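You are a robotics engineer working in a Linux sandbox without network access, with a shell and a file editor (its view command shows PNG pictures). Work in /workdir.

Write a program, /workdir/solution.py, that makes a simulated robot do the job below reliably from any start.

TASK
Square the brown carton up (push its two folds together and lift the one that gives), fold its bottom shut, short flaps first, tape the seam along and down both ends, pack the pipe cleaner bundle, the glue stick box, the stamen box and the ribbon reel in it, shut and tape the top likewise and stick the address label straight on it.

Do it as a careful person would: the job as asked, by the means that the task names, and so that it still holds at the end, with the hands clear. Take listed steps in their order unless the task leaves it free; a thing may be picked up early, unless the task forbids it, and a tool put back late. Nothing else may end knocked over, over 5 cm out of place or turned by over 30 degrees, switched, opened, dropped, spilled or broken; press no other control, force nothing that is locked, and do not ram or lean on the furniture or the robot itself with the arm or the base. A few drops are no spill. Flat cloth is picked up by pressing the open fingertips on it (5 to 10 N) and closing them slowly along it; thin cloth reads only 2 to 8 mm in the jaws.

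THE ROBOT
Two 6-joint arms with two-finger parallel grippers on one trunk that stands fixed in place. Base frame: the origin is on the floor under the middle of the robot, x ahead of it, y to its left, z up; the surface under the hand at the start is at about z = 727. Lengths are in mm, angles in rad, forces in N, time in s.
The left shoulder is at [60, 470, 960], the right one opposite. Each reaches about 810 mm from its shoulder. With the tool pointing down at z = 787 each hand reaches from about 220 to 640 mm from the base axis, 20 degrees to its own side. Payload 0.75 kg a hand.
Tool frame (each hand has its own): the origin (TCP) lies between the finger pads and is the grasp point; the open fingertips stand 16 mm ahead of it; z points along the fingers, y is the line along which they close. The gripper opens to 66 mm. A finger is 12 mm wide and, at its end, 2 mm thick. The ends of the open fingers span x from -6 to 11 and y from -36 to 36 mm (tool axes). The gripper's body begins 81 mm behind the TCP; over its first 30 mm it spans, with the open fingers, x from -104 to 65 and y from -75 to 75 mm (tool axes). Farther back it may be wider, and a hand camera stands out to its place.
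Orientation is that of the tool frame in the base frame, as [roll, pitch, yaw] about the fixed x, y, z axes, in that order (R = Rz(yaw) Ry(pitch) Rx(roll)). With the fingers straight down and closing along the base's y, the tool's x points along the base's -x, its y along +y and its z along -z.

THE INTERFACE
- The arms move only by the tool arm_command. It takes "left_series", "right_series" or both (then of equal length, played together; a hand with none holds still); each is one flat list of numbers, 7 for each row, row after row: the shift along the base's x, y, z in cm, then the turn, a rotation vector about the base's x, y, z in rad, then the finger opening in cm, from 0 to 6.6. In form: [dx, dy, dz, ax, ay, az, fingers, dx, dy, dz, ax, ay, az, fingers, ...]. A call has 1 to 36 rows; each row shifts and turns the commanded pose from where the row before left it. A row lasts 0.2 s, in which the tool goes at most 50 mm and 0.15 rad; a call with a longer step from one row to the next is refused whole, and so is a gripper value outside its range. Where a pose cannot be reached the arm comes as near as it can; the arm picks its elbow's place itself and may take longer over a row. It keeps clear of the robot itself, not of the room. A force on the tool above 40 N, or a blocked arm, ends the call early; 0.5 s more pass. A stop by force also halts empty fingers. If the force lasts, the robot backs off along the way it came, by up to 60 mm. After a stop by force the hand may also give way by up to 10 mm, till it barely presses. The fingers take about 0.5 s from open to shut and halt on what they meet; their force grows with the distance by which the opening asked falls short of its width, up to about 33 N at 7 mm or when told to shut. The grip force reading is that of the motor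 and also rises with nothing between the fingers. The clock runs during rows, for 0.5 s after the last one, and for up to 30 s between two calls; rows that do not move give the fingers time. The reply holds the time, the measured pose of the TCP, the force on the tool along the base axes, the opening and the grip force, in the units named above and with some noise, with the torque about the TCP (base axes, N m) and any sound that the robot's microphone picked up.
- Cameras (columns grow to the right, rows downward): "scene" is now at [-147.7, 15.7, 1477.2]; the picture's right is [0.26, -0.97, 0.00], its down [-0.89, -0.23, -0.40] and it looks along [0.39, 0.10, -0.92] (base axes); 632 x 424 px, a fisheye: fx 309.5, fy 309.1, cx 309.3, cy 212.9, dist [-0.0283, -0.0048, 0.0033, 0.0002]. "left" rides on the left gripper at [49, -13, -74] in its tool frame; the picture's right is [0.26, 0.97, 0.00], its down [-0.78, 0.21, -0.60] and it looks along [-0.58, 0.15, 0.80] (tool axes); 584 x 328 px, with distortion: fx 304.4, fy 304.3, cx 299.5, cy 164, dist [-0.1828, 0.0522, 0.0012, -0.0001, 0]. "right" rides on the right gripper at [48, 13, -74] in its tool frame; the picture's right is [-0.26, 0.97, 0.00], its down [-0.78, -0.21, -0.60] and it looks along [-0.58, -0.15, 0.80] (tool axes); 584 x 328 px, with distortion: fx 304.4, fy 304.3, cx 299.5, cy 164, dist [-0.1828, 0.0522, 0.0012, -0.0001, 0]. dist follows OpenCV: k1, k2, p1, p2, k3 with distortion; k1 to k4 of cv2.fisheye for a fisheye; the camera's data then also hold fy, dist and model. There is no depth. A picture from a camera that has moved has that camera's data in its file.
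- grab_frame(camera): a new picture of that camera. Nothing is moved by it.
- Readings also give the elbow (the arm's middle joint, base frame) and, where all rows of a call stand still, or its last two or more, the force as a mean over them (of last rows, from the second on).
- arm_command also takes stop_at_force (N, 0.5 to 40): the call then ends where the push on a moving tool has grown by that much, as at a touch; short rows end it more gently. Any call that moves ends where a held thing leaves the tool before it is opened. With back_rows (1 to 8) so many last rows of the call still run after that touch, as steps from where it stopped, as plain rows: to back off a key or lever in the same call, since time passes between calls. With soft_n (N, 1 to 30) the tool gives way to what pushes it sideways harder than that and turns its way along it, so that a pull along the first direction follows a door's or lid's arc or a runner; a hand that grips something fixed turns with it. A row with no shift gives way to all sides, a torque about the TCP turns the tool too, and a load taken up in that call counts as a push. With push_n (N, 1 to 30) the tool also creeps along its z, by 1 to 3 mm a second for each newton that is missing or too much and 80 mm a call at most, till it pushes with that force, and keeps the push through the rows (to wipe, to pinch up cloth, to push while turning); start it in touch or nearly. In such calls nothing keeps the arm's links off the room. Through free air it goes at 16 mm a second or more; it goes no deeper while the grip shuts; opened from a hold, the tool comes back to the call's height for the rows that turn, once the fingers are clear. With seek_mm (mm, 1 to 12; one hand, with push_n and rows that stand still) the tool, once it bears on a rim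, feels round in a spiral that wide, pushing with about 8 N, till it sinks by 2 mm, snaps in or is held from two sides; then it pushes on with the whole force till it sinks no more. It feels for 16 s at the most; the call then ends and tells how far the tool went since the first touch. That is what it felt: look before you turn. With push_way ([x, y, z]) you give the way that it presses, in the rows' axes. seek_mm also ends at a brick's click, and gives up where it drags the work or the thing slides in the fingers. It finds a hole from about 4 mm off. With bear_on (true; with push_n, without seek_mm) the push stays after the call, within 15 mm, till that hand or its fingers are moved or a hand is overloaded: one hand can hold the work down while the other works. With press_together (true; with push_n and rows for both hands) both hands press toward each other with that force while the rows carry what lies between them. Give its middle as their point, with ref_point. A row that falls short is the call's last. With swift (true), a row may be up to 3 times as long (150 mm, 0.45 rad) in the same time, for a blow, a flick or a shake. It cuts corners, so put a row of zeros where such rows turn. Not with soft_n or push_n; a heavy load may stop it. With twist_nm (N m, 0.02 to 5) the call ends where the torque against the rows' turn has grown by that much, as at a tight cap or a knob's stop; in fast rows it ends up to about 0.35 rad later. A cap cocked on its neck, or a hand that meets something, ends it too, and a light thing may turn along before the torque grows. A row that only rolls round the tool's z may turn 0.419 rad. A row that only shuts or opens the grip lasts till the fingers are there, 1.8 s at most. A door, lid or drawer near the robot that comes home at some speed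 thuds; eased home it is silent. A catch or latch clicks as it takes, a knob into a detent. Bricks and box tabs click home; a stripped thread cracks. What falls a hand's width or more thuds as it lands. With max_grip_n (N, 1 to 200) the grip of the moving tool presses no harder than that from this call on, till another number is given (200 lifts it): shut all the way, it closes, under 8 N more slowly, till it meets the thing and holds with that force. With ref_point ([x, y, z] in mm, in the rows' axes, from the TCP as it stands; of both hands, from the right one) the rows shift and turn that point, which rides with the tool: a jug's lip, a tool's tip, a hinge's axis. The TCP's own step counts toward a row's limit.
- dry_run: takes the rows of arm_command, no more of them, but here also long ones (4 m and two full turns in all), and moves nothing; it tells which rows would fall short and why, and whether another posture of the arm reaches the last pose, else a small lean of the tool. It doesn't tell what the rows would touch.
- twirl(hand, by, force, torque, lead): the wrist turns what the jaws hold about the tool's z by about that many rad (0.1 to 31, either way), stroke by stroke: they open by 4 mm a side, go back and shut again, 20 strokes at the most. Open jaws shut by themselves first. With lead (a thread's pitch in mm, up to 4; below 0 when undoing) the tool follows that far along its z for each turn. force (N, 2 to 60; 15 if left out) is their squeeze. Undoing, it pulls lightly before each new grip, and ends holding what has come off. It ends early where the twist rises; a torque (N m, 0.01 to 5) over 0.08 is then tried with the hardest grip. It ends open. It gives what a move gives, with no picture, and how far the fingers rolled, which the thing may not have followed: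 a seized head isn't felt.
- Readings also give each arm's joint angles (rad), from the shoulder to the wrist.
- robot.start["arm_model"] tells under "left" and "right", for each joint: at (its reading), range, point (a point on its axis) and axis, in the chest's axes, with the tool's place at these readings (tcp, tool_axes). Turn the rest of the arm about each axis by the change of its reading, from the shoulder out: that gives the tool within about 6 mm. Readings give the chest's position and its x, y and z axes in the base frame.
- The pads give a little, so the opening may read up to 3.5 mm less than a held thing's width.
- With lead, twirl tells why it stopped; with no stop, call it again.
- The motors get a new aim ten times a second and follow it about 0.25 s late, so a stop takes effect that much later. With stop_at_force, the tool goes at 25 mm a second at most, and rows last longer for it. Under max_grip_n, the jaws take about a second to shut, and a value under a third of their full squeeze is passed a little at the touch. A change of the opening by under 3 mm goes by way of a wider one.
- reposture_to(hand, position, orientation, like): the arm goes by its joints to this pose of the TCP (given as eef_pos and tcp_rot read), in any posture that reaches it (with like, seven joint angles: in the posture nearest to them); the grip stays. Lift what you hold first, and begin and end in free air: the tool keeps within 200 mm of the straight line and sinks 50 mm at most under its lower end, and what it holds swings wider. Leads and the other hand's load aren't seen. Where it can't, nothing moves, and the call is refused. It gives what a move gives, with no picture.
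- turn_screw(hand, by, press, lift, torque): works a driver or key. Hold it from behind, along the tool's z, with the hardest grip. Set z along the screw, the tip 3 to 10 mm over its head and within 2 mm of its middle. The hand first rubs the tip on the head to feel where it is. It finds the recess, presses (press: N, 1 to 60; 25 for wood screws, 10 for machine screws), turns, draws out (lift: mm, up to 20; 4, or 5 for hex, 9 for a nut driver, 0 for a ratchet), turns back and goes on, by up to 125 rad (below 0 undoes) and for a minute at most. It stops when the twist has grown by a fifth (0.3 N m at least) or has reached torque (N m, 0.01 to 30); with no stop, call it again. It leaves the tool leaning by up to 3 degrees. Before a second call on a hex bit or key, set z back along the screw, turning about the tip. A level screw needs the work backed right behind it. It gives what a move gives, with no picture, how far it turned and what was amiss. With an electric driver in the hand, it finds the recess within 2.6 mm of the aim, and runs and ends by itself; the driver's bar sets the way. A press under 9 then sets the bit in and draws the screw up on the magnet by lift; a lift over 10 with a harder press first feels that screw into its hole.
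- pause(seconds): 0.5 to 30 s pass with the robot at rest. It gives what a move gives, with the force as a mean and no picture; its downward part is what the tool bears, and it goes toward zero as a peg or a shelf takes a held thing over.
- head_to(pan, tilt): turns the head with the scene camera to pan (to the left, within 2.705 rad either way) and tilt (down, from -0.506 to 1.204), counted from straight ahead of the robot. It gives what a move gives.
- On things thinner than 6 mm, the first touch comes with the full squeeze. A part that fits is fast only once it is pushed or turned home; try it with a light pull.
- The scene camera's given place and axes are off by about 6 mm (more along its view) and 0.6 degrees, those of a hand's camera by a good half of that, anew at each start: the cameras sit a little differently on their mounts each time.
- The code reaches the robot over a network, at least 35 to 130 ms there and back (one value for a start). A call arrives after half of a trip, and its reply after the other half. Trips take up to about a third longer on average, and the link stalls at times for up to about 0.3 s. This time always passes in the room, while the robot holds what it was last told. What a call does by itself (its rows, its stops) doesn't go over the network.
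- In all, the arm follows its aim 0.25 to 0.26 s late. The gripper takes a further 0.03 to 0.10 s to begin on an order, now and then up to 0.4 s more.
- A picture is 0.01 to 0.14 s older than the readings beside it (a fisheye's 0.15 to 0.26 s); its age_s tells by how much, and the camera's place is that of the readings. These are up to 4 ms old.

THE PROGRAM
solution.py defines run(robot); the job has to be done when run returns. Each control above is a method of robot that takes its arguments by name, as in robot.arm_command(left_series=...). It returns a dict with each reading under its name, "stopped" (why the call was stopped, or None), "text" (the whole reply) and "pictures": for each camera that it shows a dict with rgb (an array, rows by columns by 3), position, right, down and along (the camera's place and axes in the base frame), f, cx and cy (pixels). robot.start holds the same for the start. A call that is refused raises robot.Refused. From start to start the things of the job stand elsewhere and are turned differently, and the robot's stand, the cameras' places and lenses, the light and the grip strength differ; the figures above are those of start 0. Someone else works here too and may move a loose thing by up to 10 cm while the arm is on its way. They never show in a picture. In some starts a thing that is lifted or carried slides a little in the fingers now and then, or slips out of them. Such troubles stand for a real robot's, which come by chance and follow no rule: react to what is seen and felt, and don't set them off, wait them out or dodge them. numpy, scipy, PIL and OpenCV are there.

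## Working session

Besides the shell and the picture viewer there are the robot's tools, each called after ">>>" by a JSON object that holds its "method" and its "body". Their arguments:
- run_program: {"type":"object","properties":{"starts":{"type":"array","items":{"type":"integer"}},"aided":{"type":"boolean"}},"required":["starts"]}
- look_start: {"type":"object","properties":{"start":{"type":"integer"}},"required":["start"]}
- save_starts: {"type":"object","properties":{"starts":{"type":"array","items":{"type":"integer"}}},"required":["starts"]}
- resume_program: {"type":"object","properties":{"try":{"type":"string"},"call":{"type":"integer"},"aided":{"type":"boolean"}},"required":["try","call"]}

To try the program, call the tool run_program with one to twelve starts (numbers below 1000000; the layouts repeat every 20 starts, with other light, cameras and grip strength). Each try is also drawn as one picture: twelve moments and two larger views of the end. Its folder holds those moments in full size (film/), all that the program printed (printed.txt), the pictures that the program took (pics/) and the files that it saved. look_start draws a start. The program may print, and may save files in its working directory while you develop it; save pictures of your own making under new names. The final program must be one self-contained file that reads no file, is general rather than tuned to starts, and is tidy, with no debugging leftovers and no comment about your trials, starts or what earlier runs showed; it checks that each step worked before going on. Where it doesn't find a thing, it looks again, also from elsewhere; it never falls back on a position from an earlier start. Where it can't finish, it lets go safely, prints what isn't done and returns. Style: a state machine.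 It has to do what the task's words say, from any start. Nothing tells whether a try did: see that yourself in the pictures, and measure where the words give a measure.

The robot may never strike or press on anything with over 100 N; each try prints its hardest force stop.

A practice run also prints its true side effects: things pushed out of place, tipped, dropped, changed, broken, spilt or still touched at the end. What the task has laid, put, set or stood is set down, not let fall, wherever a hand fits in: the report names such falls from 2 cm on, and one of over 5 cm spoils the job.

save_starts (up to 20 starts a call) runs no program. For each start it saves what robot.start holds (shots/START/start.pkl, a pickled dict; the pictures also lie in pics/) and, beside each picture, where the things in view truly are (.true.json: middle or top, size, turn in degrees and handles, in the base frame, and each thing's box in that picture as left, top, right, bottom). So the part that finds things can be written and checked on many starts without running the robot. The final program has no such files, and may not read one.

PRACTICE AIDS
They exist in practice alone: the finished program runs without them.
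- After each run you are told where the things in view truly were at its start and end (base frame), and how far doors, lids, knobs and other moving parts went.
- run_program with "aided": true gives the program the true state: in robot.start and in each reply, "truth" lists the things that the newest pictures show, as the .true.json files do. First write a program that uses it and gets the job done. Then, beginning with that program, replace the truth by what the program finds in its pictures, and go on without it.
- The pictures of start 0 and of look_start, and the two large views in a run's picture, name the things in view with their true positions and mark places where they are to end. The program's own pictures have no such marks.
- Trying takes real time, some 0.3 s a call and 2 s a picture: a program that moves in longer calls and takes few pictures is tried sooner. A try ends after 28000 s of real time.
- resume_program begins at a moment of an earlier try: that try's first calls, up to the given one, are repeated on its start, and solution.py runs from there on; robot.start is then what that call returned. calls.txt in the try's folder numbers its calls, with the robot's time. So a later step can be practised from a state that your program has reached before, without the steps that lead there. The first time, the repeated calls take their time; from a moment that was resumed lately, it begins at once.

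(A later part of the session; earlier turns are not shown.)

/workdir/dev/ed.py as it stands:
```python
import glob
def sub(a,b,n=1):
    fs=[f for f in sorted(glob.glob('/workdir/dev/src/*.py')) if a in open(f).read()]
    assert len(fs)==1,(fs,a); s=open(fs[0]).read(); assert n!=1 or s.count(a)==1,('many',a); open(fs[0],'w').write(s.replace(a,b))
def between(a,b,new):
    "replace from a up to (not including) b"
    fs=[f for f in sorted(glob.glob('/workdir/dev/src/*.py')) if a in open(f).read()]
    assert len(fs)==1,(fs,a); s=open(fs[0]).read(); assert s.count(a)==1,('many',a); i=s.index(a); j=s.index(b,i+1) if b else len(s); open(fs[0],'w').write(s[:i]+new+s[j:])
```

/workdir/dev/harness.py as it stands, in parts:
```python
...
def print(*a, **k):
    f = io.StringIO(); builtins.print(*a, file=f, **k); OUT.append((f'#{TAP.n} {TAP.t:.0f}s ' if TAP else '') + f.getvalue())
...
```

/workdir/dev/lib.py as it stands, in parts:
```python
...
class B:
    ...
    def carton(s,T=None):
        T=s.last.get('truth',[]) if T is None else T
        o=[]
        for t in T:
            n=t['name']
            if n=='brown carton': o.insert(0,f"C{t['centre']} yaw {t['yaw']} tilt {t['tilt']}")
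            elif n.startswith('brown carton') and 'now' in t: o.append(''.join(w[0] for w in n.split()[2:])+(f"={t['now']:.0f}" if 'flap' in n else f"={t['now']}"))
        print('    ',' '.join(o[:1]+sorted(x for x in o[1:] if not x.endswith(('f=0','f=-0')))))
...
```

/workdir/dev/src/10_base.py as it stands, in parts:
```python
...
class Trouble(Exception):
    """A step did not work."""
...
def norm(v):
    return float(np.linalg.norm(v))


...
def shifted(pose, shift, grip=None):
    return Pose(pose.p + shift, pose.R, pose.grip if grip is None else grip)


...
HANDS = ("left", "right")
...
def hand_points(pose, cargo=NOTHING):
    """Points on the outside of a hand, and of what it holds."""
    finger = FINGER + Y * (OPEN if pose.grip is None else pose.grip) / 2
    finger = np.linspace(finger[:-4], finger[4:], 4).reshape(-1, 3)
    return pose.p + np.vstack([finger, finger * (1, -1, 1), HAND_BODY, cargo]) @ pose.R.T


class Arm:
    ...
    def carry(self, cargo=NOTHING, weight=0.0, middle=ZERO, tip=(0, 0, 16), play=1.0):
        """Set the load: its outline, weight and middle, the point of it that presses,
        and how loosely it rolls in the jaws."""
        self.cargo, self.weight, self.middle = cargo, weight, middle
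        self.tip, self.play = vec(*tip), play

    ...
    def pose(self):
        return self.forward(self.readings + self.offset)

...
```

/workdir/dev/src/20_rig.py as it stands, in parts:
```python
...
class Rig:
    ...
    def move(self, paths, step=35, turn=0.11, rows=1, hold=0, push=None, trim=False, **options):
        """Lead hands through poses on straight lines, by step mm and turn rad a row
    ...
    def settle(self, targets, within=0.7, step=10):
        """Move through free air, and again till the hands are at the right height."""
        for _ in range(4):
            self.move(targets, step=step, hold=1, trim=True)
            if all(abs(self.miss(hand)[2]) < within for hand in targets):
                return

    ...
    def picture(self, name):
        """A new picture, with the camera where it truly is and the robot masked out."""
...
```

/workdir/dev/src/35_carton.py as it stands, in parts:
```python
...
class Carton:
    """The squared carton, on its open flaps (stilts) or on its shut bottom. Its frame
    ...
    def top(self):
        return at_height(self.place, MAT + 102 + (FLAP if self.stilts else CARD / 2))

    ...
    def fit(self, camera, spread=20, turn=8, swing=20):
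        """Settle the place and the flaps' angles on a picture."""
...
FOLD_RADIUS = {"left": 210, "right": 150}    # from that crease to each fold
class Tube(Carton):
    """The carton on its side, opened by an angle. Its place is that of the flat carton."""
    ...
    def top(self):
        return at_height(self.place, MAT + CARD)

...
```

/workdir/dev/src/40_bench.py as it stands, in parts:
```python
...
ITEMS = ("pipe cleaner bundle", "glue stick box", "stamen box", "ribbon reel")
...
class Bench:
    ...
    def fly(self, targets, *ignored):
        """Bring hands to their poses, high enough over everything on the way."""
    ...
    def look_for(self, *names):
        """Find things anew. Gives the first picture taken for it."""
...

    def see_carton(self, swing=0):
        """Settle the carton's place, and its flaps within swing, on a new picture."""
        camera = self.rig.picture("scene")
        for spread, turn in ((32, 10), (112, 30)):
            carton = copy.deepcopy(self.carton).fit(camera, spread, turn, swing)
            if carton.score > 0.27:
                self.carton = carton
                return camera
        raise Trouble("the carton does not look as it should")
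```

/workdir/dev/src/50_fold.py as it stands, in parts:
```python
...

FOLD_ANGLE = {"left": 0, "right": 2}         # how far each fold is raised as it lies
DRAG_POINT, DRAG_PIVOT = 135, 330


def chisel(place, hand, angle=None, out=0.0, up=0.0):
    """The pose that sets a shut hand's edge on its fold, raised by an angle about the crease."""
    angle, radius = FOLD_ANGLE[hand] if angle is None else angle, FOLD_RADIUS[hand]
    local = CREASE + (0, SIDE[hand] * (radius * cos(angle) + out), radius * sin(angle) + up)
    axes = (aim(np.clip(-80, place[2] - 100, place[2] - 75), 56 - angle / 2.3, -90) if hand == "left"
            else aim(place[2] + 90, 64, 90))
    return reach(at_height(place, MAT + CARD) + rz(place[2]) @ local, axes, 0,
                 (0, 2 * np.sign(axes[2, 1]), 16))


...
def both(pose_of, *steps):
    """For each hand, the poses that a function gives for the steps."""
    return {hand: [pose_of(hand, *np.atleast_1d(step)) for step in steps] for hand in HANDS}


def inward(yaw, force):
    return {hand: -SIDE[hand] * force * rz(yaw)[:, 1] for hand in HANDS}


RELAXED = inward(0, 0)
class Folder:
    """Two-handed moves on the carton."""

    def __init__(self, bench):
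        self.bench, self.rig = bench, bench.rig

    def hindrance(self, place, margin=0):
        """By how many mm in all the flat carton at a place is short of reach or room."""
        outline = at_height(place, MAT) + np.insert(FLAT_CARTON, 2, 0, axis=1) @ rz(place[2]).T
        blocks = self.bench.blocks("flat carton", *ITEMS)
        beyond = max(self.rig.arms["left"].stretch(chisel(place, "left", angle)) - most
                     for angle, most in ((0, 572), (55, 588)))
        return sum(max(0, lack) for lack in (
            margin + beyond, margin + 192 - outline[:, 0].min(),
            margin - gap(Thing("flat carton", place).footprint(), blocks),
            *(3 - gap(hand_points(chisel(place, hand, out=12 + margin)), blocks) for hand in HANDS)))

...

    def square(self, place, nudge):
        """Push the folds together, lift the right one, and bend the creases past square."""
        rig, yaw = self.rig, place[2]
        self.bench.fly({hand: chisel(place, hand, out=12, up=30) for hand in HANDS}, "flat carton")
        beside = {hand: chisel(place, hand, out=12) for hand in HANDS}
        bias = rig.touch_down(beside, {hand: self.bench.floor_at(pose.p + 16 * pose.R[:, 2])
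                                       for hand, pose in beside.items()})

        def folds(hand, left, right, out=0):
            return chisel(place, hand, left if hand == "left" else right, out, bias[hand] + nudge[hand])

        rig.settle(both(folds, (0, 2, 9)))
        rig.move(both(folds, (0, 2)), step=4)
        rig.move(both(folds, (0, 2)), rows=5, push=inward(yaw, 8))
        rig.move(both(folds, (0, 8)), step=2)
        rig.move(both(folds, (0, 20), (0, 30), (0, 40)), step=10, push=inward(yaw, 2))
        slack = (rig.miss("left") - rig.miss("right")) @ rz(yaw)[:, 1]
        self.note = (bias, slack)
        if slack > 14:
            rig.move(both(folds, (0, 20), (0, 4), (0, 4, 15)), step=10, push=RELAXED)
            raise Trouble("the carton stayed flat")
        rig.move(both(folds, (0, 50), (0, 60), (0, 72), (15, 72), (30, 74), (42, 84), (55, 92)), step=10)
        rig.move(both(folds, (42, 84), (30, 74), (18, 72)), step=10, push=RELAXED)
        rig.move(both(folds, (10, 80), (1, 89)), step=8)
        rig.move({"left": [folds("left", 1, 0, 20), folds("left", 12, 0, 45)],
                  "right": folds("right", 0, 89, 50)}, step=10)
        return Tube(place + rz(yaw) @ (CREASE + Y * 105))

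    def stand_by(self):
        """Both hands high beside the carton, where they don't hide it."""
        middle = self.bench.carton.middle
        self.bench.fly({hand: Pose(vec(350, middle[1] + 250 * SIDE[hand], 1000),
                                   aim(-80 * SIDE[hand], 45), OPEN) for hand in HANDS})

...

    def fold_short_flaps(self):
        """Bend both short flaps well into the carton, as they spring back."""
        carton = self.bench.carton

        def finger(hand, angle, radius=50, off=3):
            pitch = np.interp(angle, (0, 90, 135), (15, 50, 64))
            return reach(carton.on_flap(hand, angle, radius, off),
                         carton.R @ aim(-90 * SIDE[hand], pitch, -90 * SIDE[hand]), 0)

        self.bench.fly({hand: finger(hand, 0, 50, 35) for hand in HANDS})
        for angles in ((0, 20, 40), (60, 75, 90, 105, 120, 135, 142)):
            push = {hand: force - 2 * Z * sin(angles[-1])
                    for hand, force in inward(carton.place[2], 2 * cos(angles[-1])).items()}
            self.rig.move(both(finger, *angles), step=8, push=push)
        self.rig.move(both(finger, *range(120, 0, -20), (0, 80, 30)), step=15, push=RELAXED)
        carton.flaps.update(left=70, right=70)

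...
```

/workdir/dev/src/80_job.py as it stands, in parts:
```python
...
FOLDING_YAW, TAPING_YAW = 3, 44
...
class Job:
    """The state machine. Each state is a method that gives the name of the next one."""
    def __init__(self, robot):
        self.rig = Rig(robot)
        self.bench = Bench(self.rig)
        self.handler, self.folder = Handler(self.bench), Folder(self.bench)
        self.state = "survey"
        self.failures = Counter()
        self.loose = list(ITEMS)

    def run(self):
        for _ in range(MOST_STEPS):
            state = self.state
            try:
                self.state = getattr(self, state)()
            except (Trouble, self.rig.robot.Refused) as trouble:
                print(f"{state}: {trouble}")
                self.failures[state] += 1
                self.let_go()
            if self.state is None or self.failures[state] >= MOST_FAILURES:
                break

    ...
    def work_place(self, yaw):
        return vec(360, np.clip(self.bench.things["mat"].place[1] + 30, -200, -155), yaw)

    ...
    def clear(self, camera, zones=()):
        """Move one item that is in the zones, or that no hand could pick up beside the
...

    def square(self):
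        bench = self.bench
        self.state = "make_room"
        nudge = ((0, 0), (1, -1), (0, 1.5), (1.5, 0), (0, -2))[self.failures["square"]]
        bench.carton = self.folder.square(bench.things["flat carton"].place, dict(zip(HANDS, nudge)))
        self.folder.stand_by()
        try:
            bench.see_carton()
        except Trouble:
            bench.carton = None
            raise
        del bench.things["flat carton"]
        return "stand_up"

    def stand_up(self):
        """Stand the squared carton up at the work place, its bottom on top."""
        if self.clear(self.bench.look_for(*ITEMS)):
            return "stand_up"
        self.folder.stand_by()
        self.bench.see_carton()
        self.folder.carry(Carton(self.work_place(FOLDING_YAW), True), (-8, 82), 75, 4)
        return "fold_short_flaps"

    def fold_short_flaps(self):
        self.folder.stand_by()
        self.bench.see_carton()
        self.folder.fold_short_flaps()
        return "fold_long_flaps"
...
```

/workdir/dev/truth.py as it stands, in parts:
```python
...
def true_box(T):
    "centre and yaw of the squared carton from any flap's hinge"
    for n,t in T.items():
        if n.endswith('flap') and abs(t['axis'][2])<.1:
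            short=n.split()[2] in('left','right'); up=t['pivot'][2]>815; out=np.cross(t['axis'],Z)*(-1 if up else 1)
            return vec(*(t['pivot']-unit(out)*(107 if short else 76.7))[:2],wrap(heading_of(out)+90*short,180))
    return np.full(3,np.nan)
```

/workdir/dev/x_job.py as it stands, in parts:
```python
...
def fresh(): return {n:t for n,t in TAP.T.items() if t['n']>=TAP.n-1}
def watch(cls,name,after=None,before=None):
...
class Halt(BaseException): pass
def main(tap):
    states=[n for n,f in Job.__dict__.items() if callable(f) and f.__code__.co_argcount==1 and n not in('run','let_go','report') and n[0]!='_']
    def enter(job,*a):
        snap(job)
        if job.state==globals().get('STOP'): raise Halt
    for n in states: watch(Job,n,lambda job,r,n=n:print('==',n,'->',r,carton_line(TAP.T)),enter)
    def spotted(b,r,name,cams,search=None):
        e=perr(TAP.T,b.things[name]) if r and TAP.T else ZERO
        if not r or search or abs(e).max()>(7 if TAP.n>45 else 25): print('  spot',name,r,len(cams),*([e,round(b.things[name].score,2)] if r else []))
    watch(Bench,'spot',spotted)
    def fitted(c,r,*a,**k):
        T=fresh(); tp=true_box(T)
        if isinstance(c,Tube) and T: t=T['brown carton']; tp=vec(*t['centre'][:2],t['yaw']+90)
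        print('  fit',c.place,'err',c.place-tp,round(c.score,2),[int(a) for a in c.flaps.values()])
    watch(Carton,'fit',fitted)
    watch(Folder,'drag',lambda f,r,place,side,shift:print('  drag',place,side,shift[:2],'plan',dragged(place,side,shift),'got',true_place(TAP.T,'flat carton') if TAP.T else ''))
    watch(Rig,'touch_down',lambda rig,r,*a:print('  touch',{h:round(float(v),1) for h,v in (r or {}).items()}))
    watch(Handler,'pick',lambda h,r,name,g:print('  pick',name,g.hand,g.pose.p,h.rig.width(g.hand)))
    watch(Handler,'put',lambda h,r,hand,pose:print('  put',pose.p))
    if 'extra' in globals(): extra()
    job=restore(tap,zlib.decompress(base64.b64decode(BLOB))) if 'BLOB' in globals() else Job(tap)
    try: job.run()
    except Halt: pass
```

View /tmp/a.png

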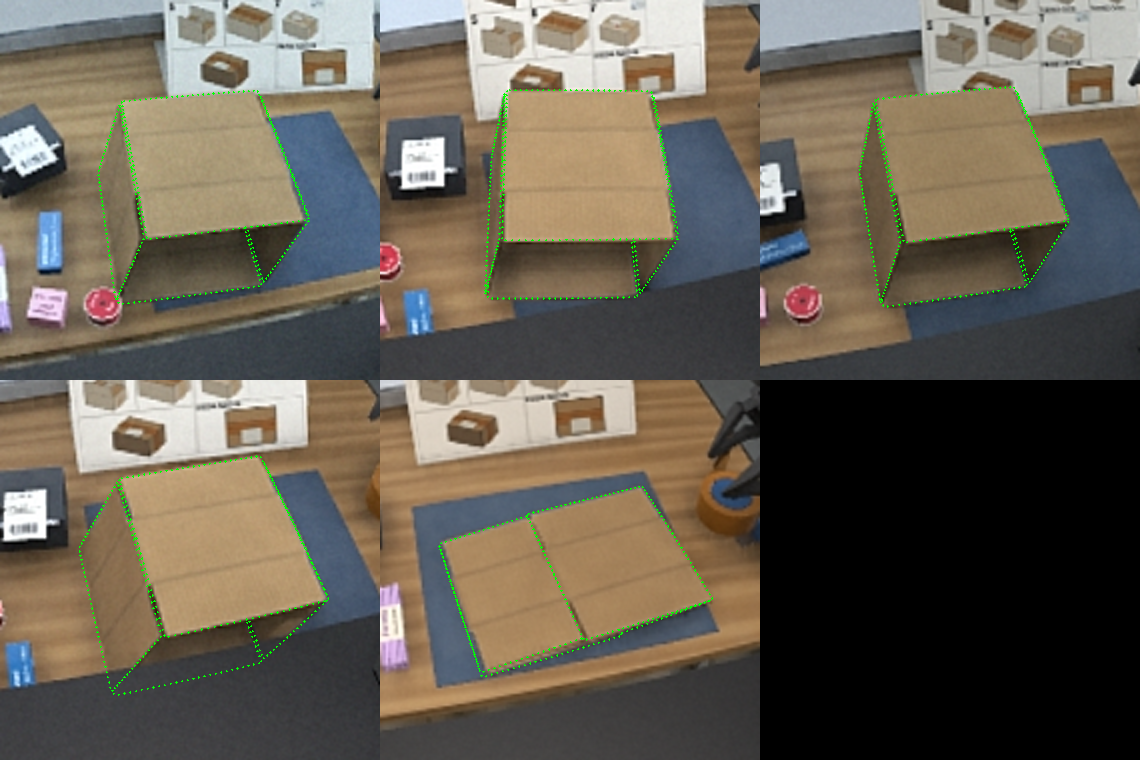

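```bash
cd /workdir/dev; cat > /tmp/e.py <<'E'
exec(open('/workdir/dev/ed.py').read())
between('    def square(self, place, nudge):','    def stand_by(self)','''    def square(self, tube, up):
        """Push the folds together, lift the right one, and hold the creases bent well past
        square, as they spring back. The fingers meet the folds up mm above their hinges."""
        rig, yaw, opened = self.rig, tube.place[2], tube.angle

        def folds(hand, left, right, out=0):
            return chisel(tube.place, hand, left if hand == "left" else right, out, up)

        def span():
            left, right = (arm.pose() for arm in rig.arms.values())
            return norm(left.p - right.p + 16 * (left.R - right.R)[:, 2])

        def give_up(angle, why):
            rig.move(both(folds, (0, angle / 2), (0, 2), (0, 2, 15)), step=10, push=RELAXED)
            raise Trouble(why)

        self.bench.fly({hand: shifted(folds(hand, 0, opened, 12 + opened / 5), 30 * Z) for hand in HANDS},
                       "flat carton")
        rig.settle(both(folds, (0, opened, 10 + opened / 8)), 1)
        rig.move(both(folds, (0, opened)), step=4)
        if opened < 40:
            rig.move(both(folds, (0, opened)), rows=5, push=inward(yaw, 8))
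            if opened < 5 and span() < 340:
                give_up(4, "a finger slipped past its fold")
            rig.move(both(folds, (0, opened + 6)), step=2)
            rig.move(both(folds, *((0, angle) for angle in np.linspace(opened + 15, 55, 4))), step=8,
                     push=inward(yaw, 6))
            if span() > 352:
                give_up(55, "the carton stayed flat")
        rig.move(both(folds, (0, max(opened, 62)), (0, max(opened, 72))), rows=2, step=10, push=inward(yaw, 3))
        rig.move(both(folds, (15, 72), (30, 74), (42, 82), (53, 88)), step=10, hold=self.dwell)
        rig.move(both(folds, (42, 82), (30, 78), (18, 78)), step=10, push=inward(yaw, 1))
        rig.move(both(folds, (10, 83), (1, 89)), step=8, push=RELAXED)
        rig.move({"left": [folds("left", 1, 0, 20), folds("left", 12, 0, 45)],
                  "right": folds("right", 0, 89, 50)}, step=10)

''')
sub('''FOLD_ANGLE = {"left": 0, "right": 2}         # how far each fold is raised as it lies
''','')
sub('''def chisel(place, hand, angle=None, out=0.0, up=0.0):''','''def chisel(place, hand, angle=0.0, out=0.0, up=0.0):''')
sub('''    angle, radius = FOLD_ANGLE[hand] if angle is None else angle, FOLD_RADIUS[hand]
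''','''    radius = FOLD_RADIUS[hand]
''')
sub("hand_points(chisel(place, hand, out=12 + margin))","hand_points(chisel(place, hand, 1, 12 + margin))")
sub('''    def see_carton(self, swing=0):''','''    def see_tube(self):
        """Settle the place of the carton on its side, and how far it is opened."""
        camera, place = self.rig.picture("scene"), self.carton.place
        for angles, spread, turn in ((range(75, 100, 3), 16, 6), (range(5, 105, 5), 36, 14)):
            tube = max((Tube(place, angle).fit(camera, spread, turn, 0) for angle in angles),
                       key=lambda tube: tube.score)
            if tube.score > 0.3 and tube.angle != 75:
                break
        if tube.score < 0.27:
            raise Trouble("the carton does not look as it should")
        self.carton = tube

    def see_carton(self, swing=0):''')
between('''    def square(self):
        bench''','    def fold_short_flaps(self):\n        self.folder.stand_by()','''    def square(self):
        bench = self.bench
        flat = bench.carton is None
        self.state = "make_room" if flat else "check_square"
        tube = Tube(bench.things["flat carton"].place, 2) if flat else bench.carton
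        self.folder.square(tube, (-0.4, -1.5, 0.8, -2.5, 1.8)[self.failures["square"]])
        bench.things.pop("flat carton", None)
        bench.carton = Tube(tube.place, 90)
        return "check_square"

    def check_square(self):
        self.folder.stand_by()
        self.bench.see_tube()
        if self.bench.carton.angle < (84 if self.done["square"] < 3 else 70):
            return "square"
        return "stand_up"

    def stand_up(self):
        """Stand the squared carton up at the work place, its bottom on top."""
        if self.clear(self.bench.look_for(*ITEMS)):
            return "stand_up"
        self.folder.stand_by()
        self.bench.see_tube()
        self.folder.carry(Carton(self.work_place(FOLDING_YAW), True), (-8, 82), 75, 4)
        return "fold_short_flaps"

''')
sub("        self.failures = Counter()\n","        self.done, self.failures = Counter(), Counter()\n")
sub("                self.state = getattr(self, state)()\n","                self.state = getattr(self, state)()\n                self.done[state] += 1\n")
sub('''    """Two-handed moves on the carton."""
''','''    """Two-handed moves on the carton."""
    dwell = 30
''')
E
python3 /tmp/e.py; python3 - <<'E'
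s=open('/workdir/dev/x_job.py').read()
a=s.index("    def fitted("); b=s.index("    watch(Folder,'drag'")
s=s[:a]+'''    def fitted(c,r,*a,**k):
        if not isinstance(c,Tube): print('  fit',c.place,'err',c.place-true_box(fresh()),round(c.score,2),[int(a) for a in c.flaps.values()])
    watch(Carton,'fit',fitted)
    watch(Bench,'see_tube',lambda b,r:print('  tube',b.carton.place,b.carton.angle,round(b.carton.score,2)))
'''+s[b:]
s='\n'.join(l for l in s.split('\n') if 'touch_down' not in l)
open('/workdir/dev/x_job.py','w').write(s)
E
cat mock3.py; cat > x1.py <<'E'
def extra():
    f=Job.check_square
    def g(job):
        r=f(job); job.folder.dwell=(30,5,90,30,30)[job.done['square']]
        return 'square' if job.done['square']<3 else r
    Job.check_square=g
E
```

```text
# kinematic mock with perfect perception: reach, joint jumps, clearances
exec(open('/workdir/dev/new.py').read())
import traceback
MATY={0:(353,-280),1:(453,-330),2:(353,-280),7:(403,-330),8:(453,-180),9:(353,-280),14:(403,-330),16:(453,-180)}
GUNX={0:531,1:618,2:529,4:578,5:529,7:598,8:609,9:509,13:617,14:604,12:669,16:609}
def world(i):
    s,T=shot(i); W={n:true_place(T,n) for n in ('flat carton','label')+ITEMN}
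    if i in MATY: W['mat']=vec(*MATY[i],0)
    elif 'hamper tray' in T: W['mat']=true_place(T,'mat')
    else: m=find('mat',[Camera(s['pictures']['scene'])],(400,-230),(130,220),(0,0)).place; W['mat']=vec(round((m[0]-3)/50)*50+3,round((m[1]+30)/50)*50-30,0)
    W['tape gun']=vec(GUNX.get(i,W['mat'][0]+160),W['mat'][1]-352,10); return s,W
class Mock:
    class Refused(Exception): pass
    def __init__(s,i):
        s.start,s.W=world(i); s.st=dict(s.start,text='',stopped=None,pictures={}); s.rig=Rig(s); s.c={h:a.command for h,a in s.rig.arms.items()}; s.warn={}; s.calls=0; s.pics=0
    def low(s,k,v,lim):
        if v<lim: k=[f.name for f in traceback.extract_stack() if 'src/' in f.filename and 'rig' not in f.filename and f.name not in('fly','<genexpr>')][-1]+':'+k; s.warn[k]=min(s.warn.get(k,1e9),round(float(v),1))
    def arm_command(s,**k):
        R={h:np.reshape(k.get(h+'_series',[]),(-1,7)) for h in HANDS}; n=max(map(len,R.values())); s.calls+=1
        for j in range(n):
            P={}
            for h,a in s.rig.arms.items():
                if len(R[h]):
                    r=R[h][j]; s.c[h]=Pose(s.c[h].p+r[:3]*10,rotmat(r[3:6])@s.c[h].R); q=a.inverse(s.c[h],a.readings); q=q-a.lead(q,0*q,ZERO)
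                    s.low(h[0]+'jump',-abs(q-a.readings).max(),-.6); a.readings=q; s.st[h+'_grip_width']=r[6]*10 or 45*s.job.rig.arms[h].loaded; s.low(h[0]+'j5',np.degrees(q[4]),4)
                P[h]=hand_points(a.pose()._replace(grip=s.st[h+'_grip_width']),s.job.rig.arms[h].cargo)
                if len(R[h]) and norm(s.job.rig.arms[h].push)<9: s.low(h[0]+'room',gap(P[h],s.job.bench.blocks('carton','flat carton',*[n for n,t in s.job.bench.things.items() if n in ITEMS and norm(t.p-a.pose().p)<45])),2)
            s.low('hands',np.linalg.norm(P['left'][:,None]-P['right'],axis=2).min(),25)
        for h,a in s.job.rig.arms.items(): s.st[h+'_joint angles']=np.insert(a.inverse(a.goal,s.rig.arms[h].readings),2,0)
        s.st['t']+=.6+.2*n
        return dict(s.st)
    def pause(s,**k): return dict(s.st)
    head_to=pause
class FakeCam:
    def colour(s,n): return np.ones((9,9),np.float32)
    def project(s,p): return np.full(np.shape(p)[:-1]+(2,),4.)
def _pic(rig,name): rig.robot.pics+=1; return FakeCam()
Rig.picture=_pic
def _spot(b,name,cams,search=None): p=b.rig.robot.W[name]; b.things[name]=Thing(name,p,b.floor_at(p) if name in ITEMS else TABLE); return True
Bench.spot=_spot; Bench.see_carton=lambda b,*a,**k:b.rig.picture('scene'); calibrate=lambda *a:{1:999}
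Rig.touch_down=lambda r,p,f:dict.fromkeys(p,0)
def _w(rig,h):
    w=rig.reply[h+'_grip_width']; st=rig.robot.job.state
    return w or (30 if sys._getframe(1).f_code.co_name=='pick' or st in('make_room','pack') else 21.8 if 'gun' in st or 'tape' in st else 0 if 'label' in st else 2.5)
Rig.width=_w
_d=Folder.drag
def _drag(f,place,side,shift): _d(f,place,side,shift); m=f.rig.robot; m.W['flat carton']=dragged(place,side,shift); m.log.append(f"drag{side}{shift[:2].astype(int)}>{m.W['flat carton'].astype(int)}")
Folder.drag=_drag
_s=Handler.shift
def _shift(h,name,*a): r=_s(h,name,*a); m=h.rig.robot; m.W[name]=h.bench.things[name].place; m.log.append(f'{name[:4]}>{m.W[name].astype(int) if r else None}'); return r
Handler.shift=_shift
if os.path.exists('/workdir/dev/mock_more.py'): exec(open('/workdir/dev/mock_more.py').read())
def one(i):
    m=Mock(i); m.log=[]; m.job=job=Job(m); t0=time.time()
    try:
        for _ in range(45):
            if job.state: job.state=getattr(job,job.state)()
    except Trouble as e:
        import traceback; m.log.append(f'FAIL {job.state}: {e} '+'<'.join(f'{f.name}:{f.lineno}' for f in traceback.extract_tb(e.__traceback__)[:0:-1]))
    return ' '.join([f"{i}: t={m.st['t']:.0f} calls={m.calls} pics={m.pics} cpu={time.time()-t0:.0f}",*m.log,*(f'{k}={v}' for k,v in m.warn.items())])
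if __name__=='__main__':
    import multiprocessing as mp
    for o in mp.Pool(2).imap(one,list(map(int,sys.argv[1:])) or range(20)): o=' '.join(o.split()); print(o if len(o)<420 else o[:200]+' ... '+o[-200:])
```

```bash
cd /workdir/dev; export OMP_NUM_THREADS=1; sed -i 's/^Rig.touch_down=.*/Bench.see_tube=Bench.see_carton/' mock3.py; python3 mock3.py 16 4 7 0 | cut -c1-260; ./bld x1.py
```

```text
16: t=218 calls=83 pics=27 cpu=6 drag-1[-20 0]>[ 421 -180 -3]
4: t=233 calls=90 pics=28 cpu=7 drag-1[20 0]>[ 464 -178 20] drag-1[ 0 40]>[ 458 -140 22]
7: t=245 calls=95 pics=29 cpu=9 pipe>[310 145 0] drag-1[-60 80]>[ 364 -294 3]
0: t=272 calls=109 pics=31 cpu=11 pipe>[370 175 0] drag1[ 0 120]>[ 356 -181 -23] drag-1[ 40 -40]>[ 377 -214 -14] drag1[-40 0]>[ 352 -217 -7]
```

>>> {"method": "run_program", "body": {"starts": [16,4,7,0], "aided": true}}

```text
start 16: the program ran to its end; ended at 219 s after 82 calls; force stops 0; side effects: none; picture: runs/035_start16/film.png
truly, at the start (base frame, mm): brown carton middle [433.0, -105.0, 729.0], turned -90.0 degrees; pipe cleaner bundle middle [383.0, 82.0, 737.0], turned 0.0 degrees; brown carton inside top [388.0, -105.0, 805.0], turned -90.0 degrees; glue stick box middle [363.0, 155.0, 734.0], turned -2.0 degrees; stamen box middle [376.0, 247.0, 739.0], turned -163.0 degrees; ribbon reel middle [488.0, 140.0, 737.0], turned 92.0 degrees; address label middle [556.0, 145.0, 800.0], turned -90.0 degrees; brown carton front bottom flap middle [344.0, -105.0, 729.0], turned to 0.0 degrees (shut 90.0, open 0.0); brown carton back bottom flap middle [344.0, -255.0, 738.0], turned to 0.0 degrees (shut 90.0, open 0.0); brown carton left bottom flap middle [348.0, -75.0, 735.0], turned to 0.0 degrees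 (shut 90.0, open 0.0); brown carton back wall middle [433.0, -255.0, 738.0], turned to 178.0 degrees (shut 90.0, open 0.0); brown carton left wall middle [433.0, -75.0, 735.0], turned to 2.0 degrees (shut 90.0, open 0.0); brown carton front top flap middle [522.0, -105.0, 729.0], turned to 0.0 degrees (shut 90.0, open 0.0); brown carton back top flap middle [522.0, -255.0, 738.0], turned to 0.0 degrees (shut 90.0, open 0.0); brown carton left top flap middle [518.0, -75.0, 735.0], turned to 0.0 degrees (shut 90.0, open 0.0); label feeder middle [594.0, 145.0, 762.0], turned -90.0 degrees
truly, at the end (base frame, mm): brown carton middle [424.0, -90.0, 824.0], turned -92.0 degrees; pipe cleaner bundle middle [383.0, 82.0, 737.0], turned 0.0 degrees; glue stick box middle [363.0, 155.0, 734.0], turned -2.0 degrees; stamen box middle [376.0, 247.0, 739.0], turned -163.0 degrees; ribbon reel middle [488.0, 140.0, 737.0], turned 92.0 degrees; address label middle [556.0, 145.0, 800.0], turned -90.0 degrees; brown carton back bottom flap middle [329.0, -240.0, 826.0], turned to 0.0 degrees (shut 90.0, open 0.0); brown carton back wall middle [418.0, -243.0, 826.0], turned to 116.3 degrees (shut 90.0, open 0.0); brown carton left bottom flap middle [338.0, -117.0, 921.0], turned to 0.0 degrees (shut 90.0, open 0.0); brown carton back top flap middle [507.0, -247.0, 826.0], turned to 0.0 degrees (shut 90.0, open 0.0); brown carton left wall middle [423.0, -120.0, 921.0], turned to 63.7 degrees (shut 90.0, open 0.0); brown carton left top flap middle [508.0, -124.0, 921.0], turned to 0.0 degrees (shut 90.0, open 0.0); blue tape gun middle [462.0, -511.0, 754.0], turned 10.0 degrees; brown carton front bottom flap middle [336.0, -86.0, 824.0], turned to 0.0 degrees (shut 90.0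, open 0.0); brown carton right bottom flap middle [334.0, -210.0, 729.0], turned to 0.0 degrees (shut 90.0, open 0.0); brown carton right wall middle [419.0, -213.0, 729.0], turned to 63.7 degrees (shut 90.0, open 0.0)
truly, parts that move: brown carton front bottom flap turns from 90 (shut) to 0 (open) degrees: 0 at the start, 0 to 0 on the way, 0 at the end; brown carton back bottom flap turns from 90 (shut) to 0 (open) degrees: 0 at the start, 0 to 0 on the way, 0 at the end; brown carton left bottom flap turns from 90 (shut) to 0 (open) degrees: 0 at the start, 0 to 0 on the way, 0 at the end; brown carton back wall turns from 90 (shut) to 0 (open) degrees: 178 at the start, 45 to 178 on the way, 116.3 at the end; brown carton left wall turns from 90 (shut) to 0 (open) degrees: 2 at the start, 2 to 135 on the way, 63.7 at the end; brown carton front top flap turns from 90 (shut) to 0 (open) degrees: 0 at the start, 0 to 0.1 on the way, 0.1 at the end; brown carton back top flap turns from 90 (shut) to 0 (open) degrees: 0 at the start, 0 to 0 on the way, 0 at the end; brown carton left top flap turns from 90 (shut) to 0 (open) degrees: 0 at the start, 0 to 0 on the way, 0 at the end

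start 4: the program ran to its end; ended at 257 s after 132 calls; force stops 0; side effects: none; picture: runs/035_start4/film.png
truly, at the start (base frame, mm): brown carton middle [430.0, -104.0, 729.0], turned -73.0 degrees; pipe cleaner bundle middle [432.0, 141.0, 737.0], turned 11.0 degrees; brown carton inside top [387.0, -117.0, 805.0], turned -73.0 degrees; glue stick box middle [475.0, 232.0, 734.0], turned 160.0 degrees; stamen box middle [318.0, 282.0, 739.0], turned 150.0 degrees; ribbon reel middle [311.0, 202.0, 737.0], turned 91.0 degrees; address label middle [590.0, 221.0, 800.0], turned -87.0 degrees; brown carton left bottom flap middle [339.0, -100.0, 735.0], turned to 0.0 degrees (shut 90.0, open 0.0); brown carton front bottom flap middle [345.0, -130.0, 729.0], turned to 0.0 degrees (shut 90.0, open 0.0); brown carton left wall middle [421.0, -75.0, 735.0], turned to 2.0 degrees (shut 90.0, open 0.0); brown carton back bottom flap middle [389.0, -273.0, 738.0], turned to 0.0 degrees (shut 90.0, open 0.0); label feeder middle [628.0, 223.0, 762.0], turned -87.0 degrees; brown carton left top flap middle [502.0, -50.0, 735.0], turned to 0.0 degrees (shut 90.0, open 0.0); brown carton back wall middle [474.0, -247.0, 738.0], turned to 178.0 degrees (shut 90.0, open 0.0); brown carton front top flap middle [514.0, -77.0, 729.0], turned to 0.0 degrees (shut 90.0, open 0.0); hamper tray middle [416.0, 490.0, 740.0], turned -90.0 degrees
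truly, at the end (base frame, mm): pipe cleaner bundle middle [432.0, 141.0, 737.0], turned 11.0 degrees; brown carton inside top [389.0, -84.0, 806.0], turned -67.0 degrees; glue stick box middle [475.0, 232.0, 734.0], turned 160.0 degrees; stamen box middle [318.0, 282.0, 739.0], turned 150.0 degrees; ribbon reel middle [311.0, 202.0, 737.0], turned 91.0 degrees; address label middle [590.0, 221.0, 800.0], turned -87.0 degrees; brown carton left wall middle [418.0, -39.0, 735.0], turned to 2.0 degrees (shut 90.0, open 0.0); brown carton left top flap middle [496.0, -6.0, 735.0], turned to 0.3 degrees (shut 90.0, open 0.0); brown carton left bottom flap middle [340.0, -72.0, 735.0], turned to 0.3 degrees (shut 90.0, open 0.0); brown carton front top flap middle [512.0, -33.0, 729.0], turned to -0.0 degrees (shut 90.0, open 0.0); brown carton right wall middle [500.0, -233.0, 731.0], turned to 2.0 degrees (shut 90.0, open 0.0); brown carton front bottom flap middle [348.0, -102.0, 729.0], turned to -0.0 degrees (shut 90.0, open 0.0); brown carton back wall middle [488.0, -205.0, 738.0], turned to 178.0 degrees (shut 90.0, open 0.0); brown carton back bottom flap middle [406.0, -240.0, 738.0], turned to 0.4 degrees (shut 90.0, open 0.0); brown carton back top flap middle [570.0, -171.0, 738.0], turned to 0.4 degrees (shut 90.0, open 0.0); blue tape gun middle [430.0, -465.0, 754.0], turned 11.0 degrees
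truly, parts that move: brown carton left bottom flap turns from 90 (shut) to 0 (open) degrees: 0 at the start, 0 to 0.4 on the way, 0.3 at the end; brown carton front bottom flap turns from 90 (shut) to 0 (open) degrees: 0 at the start, 0 to 0.1 on the way, -0 at the end; brown carton left wall turns from 90 (shut) to 0 (open) degrees: 2 at the start, 2 to 2 on the way, 2 at the end; brown carton back bottom flap turns from 90 (shut) to 0 (open) degrees: 0 at the start, 0 to 0.6 on the way, 0.4 at the end; brown carton left top flap turns from 90 (shut) to 0 (open) degrees: 0 at the start, 0 to 0.4 on the way, 0.3 at the end; brown carton back wall turns from 90 (shut) to 0 (open) degrees: 178 at the start, 178 to 178 on the way, 178 at the end; brown carton front top flap turns from 90 (shut) to 0 (open) degrees: 0 at the start, 0 to 0 on the way, -0 at the end; brown carton back top flap turns from 90 (shut) to 0 (open) degrees: 0 at the start, 0 to 0.5 on the way, 0.4 at the end

start 7: the program ran to its end; ended at 360 s after 147 calls; force stops 1, the hardest at 44 N; side effects: none; picture: runs/035_start7/film.png
truly, at the start (base frame, mm): brown carton middle [388.0, -304.0, 729.0], turned -78.0 degrees; pipe cleaner bundle middle [313.0, -68.0, 737.0], turned -3.0 degrees; brown carton inside top [345.0, -313.0, 805.0], turned -78.0 degrees; glue stick box middle [304.0, -11.0, 734.0], turned -1.0 degrees; stamen box middle [291.0, 66.0, 739.0], turned -165.0 degrees; ribbon reel middle [386.0, 75.0, 737.0], turned 41.0 degrees; address label middle [513.0, -22.0, 800.0], turned -87.0 degrees; brown carton back wall middle [418.0, -451.0, 738.0], turned to 178.0 degrees (shut 90.0, open 0.0); label feeder middle [551.0, -20.0, 762.0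], turned -87.0 degrees; brown carton back bottom flap middle [331.0, -469.0, 738.0], turned to 0.0 degrees (shut 90.0, open 0.0); brown carton back top flap middle [505.0, -433.0, 738.0], turned to 0.0 degrees (shut 90.0, open 0.0); brown carton left wall middle [382.0, -275.0, 735.0], turned to 2.0 degrees (shut 90.0, open 0.0); brown carton front bottom flap middle [301.0, -322.0, 729.0], turned to 0.0 degrees (shut 90.0, open 0.0); brown carton left bottom flap middle [299.0, -292.0, 735.0], turned to 0.0 degrees (shut 90.0, open 0.0); brown carton front top flap middle [475.0, -286.0, 729.0], turned to 0.0 degrees (shut 90.0, open 0.0); brown carton left top flap middle [466.0, -258.0, 735.0], turned to 0.0 degrees (shut 90.0, open 0.0)
truly, at the end (base frame, mm): brown carton middle [395.0, -337.0, 729.0], turned -94.0 degrees; pipe cleaner bundle middle [525.0, 88.0, 737.0], turned 0.0 degrees; glue stick box middle [304.0, -11.0, 734.0], turned -1.0 degrees; stamen box middle [291.0, 66.0, 739.0], turned -165.0 degrees; ribbon reel middle [386.0, 75.0, 737.0], turned 41.0 degrees; address label middle [513.0, -22.0, 800.0], turned -87.0 degrees; brown carton right wall middle [389.0, -442.0, 806.0], turned to 90.8 degrees (shut 90.0, open 0.0); brown carton right bottom flap middle [304.0, -437.0, 806.0], turned to 0.1 degrees (shut 90.0, open 0.0); brown carton back wall middle [395.0, -334.0, 882.0], turned to 89.2 degrees (shut 90.0, open 0.0); brown carton back bottom flap middle [307.0, -329.0, 882.0], turned to 0.3 degrees (shut 90.0, open 0.0); brown carton right top flap middle [473.0, -447.0, 806.0], turned to 0.0 degrees (shut 90.0, open 0.0); brown carton back top flap middle [484.0, -340.0, 882.0], turned to 0.4 degrees (shut 90.0, open 0.0);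 blue tape gun middle [450.0, -657.0, 754.0], turned 12.0 degrees; brown carton left bottom flap middle [317.0, -224.0, 806.0], turned to 0.3 degrees (shut 90.0, open 0.0); label feeder middle [551.0, -20.0, 762.0], turned -87.0 degrees; brown carton left wall middle [402.0, -229.0, 806.0], turned to 90.8 degrees (shut 90.0, open 0.0)
truly, parts that move: brown carton back wall turns from 90 (shut) to 0 (open) degrees: 178 at the start, 45 to 178 on the way, 89.2 at the end; brown carton back bottom flap turns from 90 (shut) to 0 (open) degrees: 0 at the start, 0 to 0.4 on the way, 0.3 at the end; brown carton back top flap turns from 90 (shut) to 0 (open) degrees: 0 at the start, 0 to 0.4 on the way, 0.4 at the end; brown carton left wall turns from 90 (shut) to 0 (open) degrees: 2 at the start, 2 to 135 on the way, 90.8 at the end; brown carton front bottom flap turns from 90 (shut) to 0 (open) degrees: 0 at the start, 0 to 1.2 on the way, 1.1 at the end; brown carton left bottom flap turns from 90 (shut) to 0 (open) degrees: 0 at the start, 0 to 0.3 on the way, 0.3 at the end; brown carton front top flap turns from 90 (shut) to 0 (open) degrees: 0 at the start, 0 to 0.7 on the way, 0.7 at the end; brown carton left top flap turns from 90 (shut) to 0 (open) degrees: 0 at the start, 0 to 0.3 on the way, 0.3 at the end

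start 0: the program ran to its end; ended at 2409 s after 1102 calls; force stops 0; side effects: none; picture: runs/035_start0/film.png
truly, at the start (base frame, mm): pipe cleaner bundle middle [330.0, -2.0, 737.0], turned 11.0 degrees; brown carton inside top [340.0, -203.0, 805.0], turned -123.0 degrees; glue stick box middle [234.0, 61.0, 734.0], turned 0.0 degrees; stamen box middle [258.0, 133.0, 739.0], turned -83.0 degrees; ribbon reel middle [342.0, 101.0, 737.0], turned -41.0 degrees; address label middle [465.0, 23.0, 800.0], turned -96.0 degrees; brown carton left wall middle [394.0, -201.0, 735.0], turned to 2.0 degrees (shut 90.0, open 0.0); brown carton left top flap middle [465.0, -247.0, 735.0], turned to 0.0 degrees (shut 90.0, open 0.0); brown carton left bottom flap middle [322.0, -156.0, 735.0], turned to 0.0 degrees (shut 90.0, open 0.0); brown carton front top flap middle [452.0, -275.0, 729.0], turned to 0.0 degrees (shut 90.0, open 0.0); brown carton front bottom flap middle [303.0, -179.0, 729.0], turned to 0.0 degrees (shut 90.0, open 0.0); brown carton back wall middle [297.0, -353.0, 738.0], turned to 178.0 degrees (shut 90.0, open 0.0); brown carton back top flap middle [372.0, -401.0, 738.0], turned to 0.0 degrees (shut 90.0, open 0.0); brown carton back bottom flap middle [222.0, -305.0, 738.0], turned to 0.0 degrees (shut 90.0, open 0.0); label feeder middle [503.0, 19.0, 762.0], turned -96.0 degrees; carton leaflet middle [689.0, -287.0, 858.0], turned -92.0 degrees
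truly, at the end (base frame, mm): brown carton middle [311.0, -162.0, 729.0], turned -122.0 degrees; pipe cleaner bundle middle [475.0, 130.0, 737.0], turned -1.0 degrees; brown carton inside top [273.0, -138.0, 805.0], turned -122.0 degrees; glue stick box middle [234.0, 61.0, 734.0], turned 0.0 degrees; stamen box middle [258.0, 133.0, 739.0], turned -83.0 degrees; ribbon reel middle [342.0, 101.0, 737.0], turned -41.0 degrees; address label middle [465.0, 23.0, 800.0], turned -96.0 degrees; brown carton back top flap middle [306.0, -336.0, 738.0], turned to 0.0 degrees (shut 90.0, open 0.0); brown carton back wall middle [231.0, -289.0, 738.0], turned to 178.0 degrees (shut 90.0, open 0.0); brown carton front top flap middle [386.0, -209.0, 729.0], turned to 0.0 degrees (shut 90.0, open 0.0); brown carton left top flap middle [399.0, -181.0, 735.0], turned to 0.4 degrees (shut 90.0, open 0.0); brown carton left wall middle [327.0, -136.0, 735.0], turned to 2.0 degrees (shut 90.0, open 0.0); brown carton back bottom flap middle [156.0, -241.0, 738.0], turned to 0.0 degrees (shut 90.0, open 0.0); blue tape gun middle [386.0, -610.0, 754.0], turned 6.0 degrees; brown carton front bottom flap middle [236.0, -114.0, 729.0], turned to 0.1 degrees (shut 90.0, open 0.0); brown carton left bottom flap middle [255.0, -91.0, 735.0], turned to 0.0 degrees (shut 90.0, open 0.0)
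truly, parts that move: brown carton left wall turns from 90 (shut) to 0 (open) degrees: 2 at the start, 2 to 2 on the way, 2 at the end; brown carton left top flap turns from 90 (shut) to 0 (open) degrees: 0 at the start, 0 to 0.4 on the way, 0.4 at the end; brown carton left bottom flap turns from 90 (shut) to 0 (open) degrees: 0 at the start, 0 to 0 on the way, 0 at the end; brown carton front top flap turns from 90 (shut) to 0 (open) degrees: 0 at the start, 0 to 0.1 on the way, 0 at the end; brown carton front bottom flap turns from 90 (shut) to 0 (open) degrees: 0 at the start, 0 to 0.1 on the way, 0.1 at the end; brown carton back wall turns from 90 (shut) to 0 (open) degrees: 178 at the start, 178 to 178 on the way, 178 at the end; brown carton back top flap turns from 90 (shut) to 0 (open) degrees: 0 at the start, 0 to 0 on the way, 0 at the end; brown carton back bottom flap turns from 90 (shut) to 0 (open) degrees: 0 at the start, 0 to 0 on the way, 0 at the end
```

```bash
cd /workdir/dev; for s in 16 4 7 0; do echo "-- $s"; ./pr 035_start$s 130 | grep -vE "spot|make_room -> make_room|-> None" | head -17; done; python3 tr.py 035_start4 48 53
```

```text
-- 16
#29 52s == survey -> make_room 
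#36 64s   drag [ 441.7 -180.8    0.5] -1 [-20.   0.] plan [ 429.9 -181.    -3. ] got [ 425.7 -179.    -4. ]
#38 67s == make_room -> square 
#51 105s == square -> check_square lw=64
#54 110s   tube [ 433.5 -180.2   -3.6] 90 0.0
#54 110s check_square: the carton does not look as it should
#60 131s   tube [ 433.5 -180.2   -3.6] 90 0.0
#60 131s check_square: the carton does not look as it should
#66 152s   tube [ 433.5 -180.2   -3.6] 90 0.0
#66 152s check_square: the carton does not look as it should
#72 175s   tube [ 433.5 -180.2   -3.6] 90 0.0
#72 175s check_square: the carton does not look as it should
#78 197s   tube [ 433.5 -180.2   -3.6] 90 0.0
#78 197s check_square: the carton does not look as it should
-- 4
#29 53s == survey -> make_room 
#36 66s   drag [ 454.5 -173.4   18.3] -1 [ 0. 40.] plan [ 449.3 -135.2   20.7] got [ 453.  -132.6   17. ]
#44 80s == make_room -> square lw=2 rw=2
#51 99s   TEXT [] stopped in row 18 (right hand): the arm was blocked; the commanded pose is now the measured one
#51 99s square: stopped in row 18 (right hand): the arm was blocked; the commanded pose is now the measured one
#57 108s == make_room -> square 
#64 125s   TEXT [] stopped in row 18 (right hand): the arm was blocked; the commanded pose is now the measured one
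#64 125s square: stopped in row 18 (right hand): the arm was blocked; the commanded pose is now the measured one
#70 134s == make_room -> square 
#77 151s   TEXT [] stopped in row 18 (right hand): the arm was blocked; the commanded pose is now the measured one
#77 151s square: stopped in row 18 (right hand): the arm was blocked; the commanded pose is now the measured one
#89 172s   drag [ 473.2 -162.    21.7] -1 [-20.  20.] plan [ 457.6 -140.3   19.7] got [ 445.9 -136.9   21. ]
#91 176s == make_room -> square 
#101 195s   TEXT [] stopped in row 18 (right hand): the arm was blocked; the commanded pose is now the measured one
#101 195s square: stopped in row 18 (right hand): the arm was blocked; the commanded pose is now the measured one
#113 217s   drag [ 456.  -153.5   22.7] 1 [ 0. 20.] plan [ 453.2 -134.7   21.4] got [ 454.8 -127.7   22. ]
#121 233s == make_room -> square lw=2 rw=2
-- 7
#29 56s == survey -> make_room lw=2
#35 71s   pick pipe cleaner bundle left [305.  -65.4 752.6] 38.8
#41 80s   put [520.   88.6 752.6]
#50 98s   drag [ 399.  -378.8   12.4] -1 [-60.  60.] plan [ 359.9 -315.8    3.5] got [ 362.9 -312.5    3. ]
#52 100s == make_room -> square 
#60 120s   TEXT [] stopped in row 18 (right hand): the arm was blocked; the commanded pose is now the measured one
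#60 120s square: stopped in row 18 (right hand): the arm was blocked; the commanded pose is now the measured one
#72 141s   drag [ 366.  -326.8    3.8] -1 [ 0. 20.] plan [ 365.4 -306.9    4. ] got [ 373.9 -301.5    3. ]
#74 143s == make_room -> square 
#81 162s   TEXT [] stopped in row 18 (right hand): the arm was blocked; the commanded pose is now the measured one
#81 162s square: stopped in row 18 (right hand): the arm was blocked; the commanded pose is now the measured one
#87 173s == make_room -> square 
#103 216s == square -> check_square lw=91
#106 221s   tube [ 378.  -329.8   -1. ] 90 0.46
#106 221s == check_square -> stand_up lw=91
#113 241s   TEXT [] stopped in row 14 (left hand): the force on the tool passed its limit at 44 N (the readings are from after the
#113 241s square: stopped in row 14 (left hand): the force on the tool passed its limit at 44 N (the readings are from after the s
-- 0
#29 56s == survey -> make_room 
#35 69s   pick pipe cleaner bundle left [328.2   0.9 752.6] 38.9
#41 79s   put [475.  133.6 752.6]
#50 99s   drag [ 338.8 -289.3  -32.5] 1 [  0. 120.] plan [ 358.3 -179.6  -23.2] got [ 337.4 -180.4  -32. ]
#58 119s   drag [ 461.  -216.4   -3.3] 1 [-60. -40.] plan [ 426.3 -255.5    7.4] got [ 271.4 -225.4  -32. ]
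#67 141s   drag [ 271.9 -224.5  -31.8] -1 [140. -20.] plan [ 359.  -225.5   -7.7] got [ 271.4 -225.4  -32. ]
#76 160s   drag [ 271.9 -224.3  -31.8] -1 [140. -20.] plan [ 359.  -225.3   -7.7] got [ 271.4 -225.4  -32. ]
#85 180s   drag [ 271.9 -224.4  -31.7] -1 [140. -20.] plan [ 358.9 -225.5   -7.7] got [ 271.4 -225.4  -32. ]
#94 200s   drag [ 271.9 -224.4  -31.8] -1 [140. -20.] plan [ 358.9 -225.4   -7.7] got [ 271.4 -225.4  -32. ]
#103 220s   drag [ 271.8 -224.5  -31.8] -1 [140. -20.] plan [ 358.9 -225.5   -7.7] got [ 271.4 -225.4  -32. ]
#112 240s   drag [ 271.9 -224.4  -31.8] -1 [140. -20.] plan [ 359.  -225.4   -7.7] got [ 271.4 -225.4  -32. ]
#121 260s   drag [ 271.9 -224.3  -31.8] -1 [140. -20.] plan [ 359.  -225.3   -7.8] got [ 271.4 -225.4  -32. ]
#130 280s   drag [ 271.9 -224.5  -31.8] -1 [140. -20.] plan [ 358.9 -225.5   -7.8] got [ 271.4 -225.4  -32. ]
#139 300s   drag [ 271.9 -224.3  -31.8] -1 [140. -20.] plan [ 359.  -225.2   -7.8] got [ 271.4 -225.4  -32. ]
#148 320s   drag [ 271.9 -224.5  -31.7] -1 [140. -20.] plan [ 358.9 -225.5   -7.7] got [ 271.4 -225.4  -32. ]
#157 340s   drag [ 271.9 -224.4  -31.8] -1 [140. -20.] plan [ 359.  -225.4   -7.7] got [ 271.4 -225.4  -32. ]
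#166 360s   drag [ 271.9 -224.5  -31.8] -1 [140. -20.] plan [ 358.9 -225.4   -7.7] got [ 271.4 -225.4  -32. ]
 48   91 L[399.5 42.9 728.9] F[-3 3 3] w0 R[510.1 -303.9 732.4] F[4 0 -1] w0 C[388 -74 805] y17 t0 lw=2
 49   92 L[399.9 42.4 728.3] F[-5 14 3] w0 R[506.8 -302.9 732.9] F[6 -14  0] w0 C[387 -73 806] y16 t0 lw=2
 50   94 L[399.9 42.2 728.4] F[-3 13 4] w0 R[506.4 -303.1 746.8] F[10 -11 -3] w0 C[386 -70 810] y16 t0 lw=2
 51   99 L[400.2 42.8 728.4] F[-1 1 5] w0 R[510. -280.6 853.9] F[0 0 1] w0 C[391 -74 806] y18 t0 lw=2
 52  100 L[400.6 38.9 732.3] F[2 -1 2] w12 R[510.3 -281.1 853.6] F[0 0 0] w0 C[393 -90 805] y19 t0 lw=2
 53  101 L[395.5 70.5 770. ] F[3 -4 -4] w12 R[510.3 -281.1 853.6] F[0 1 1] w0 C[393 -90 805] y19 t0 lw=2
```

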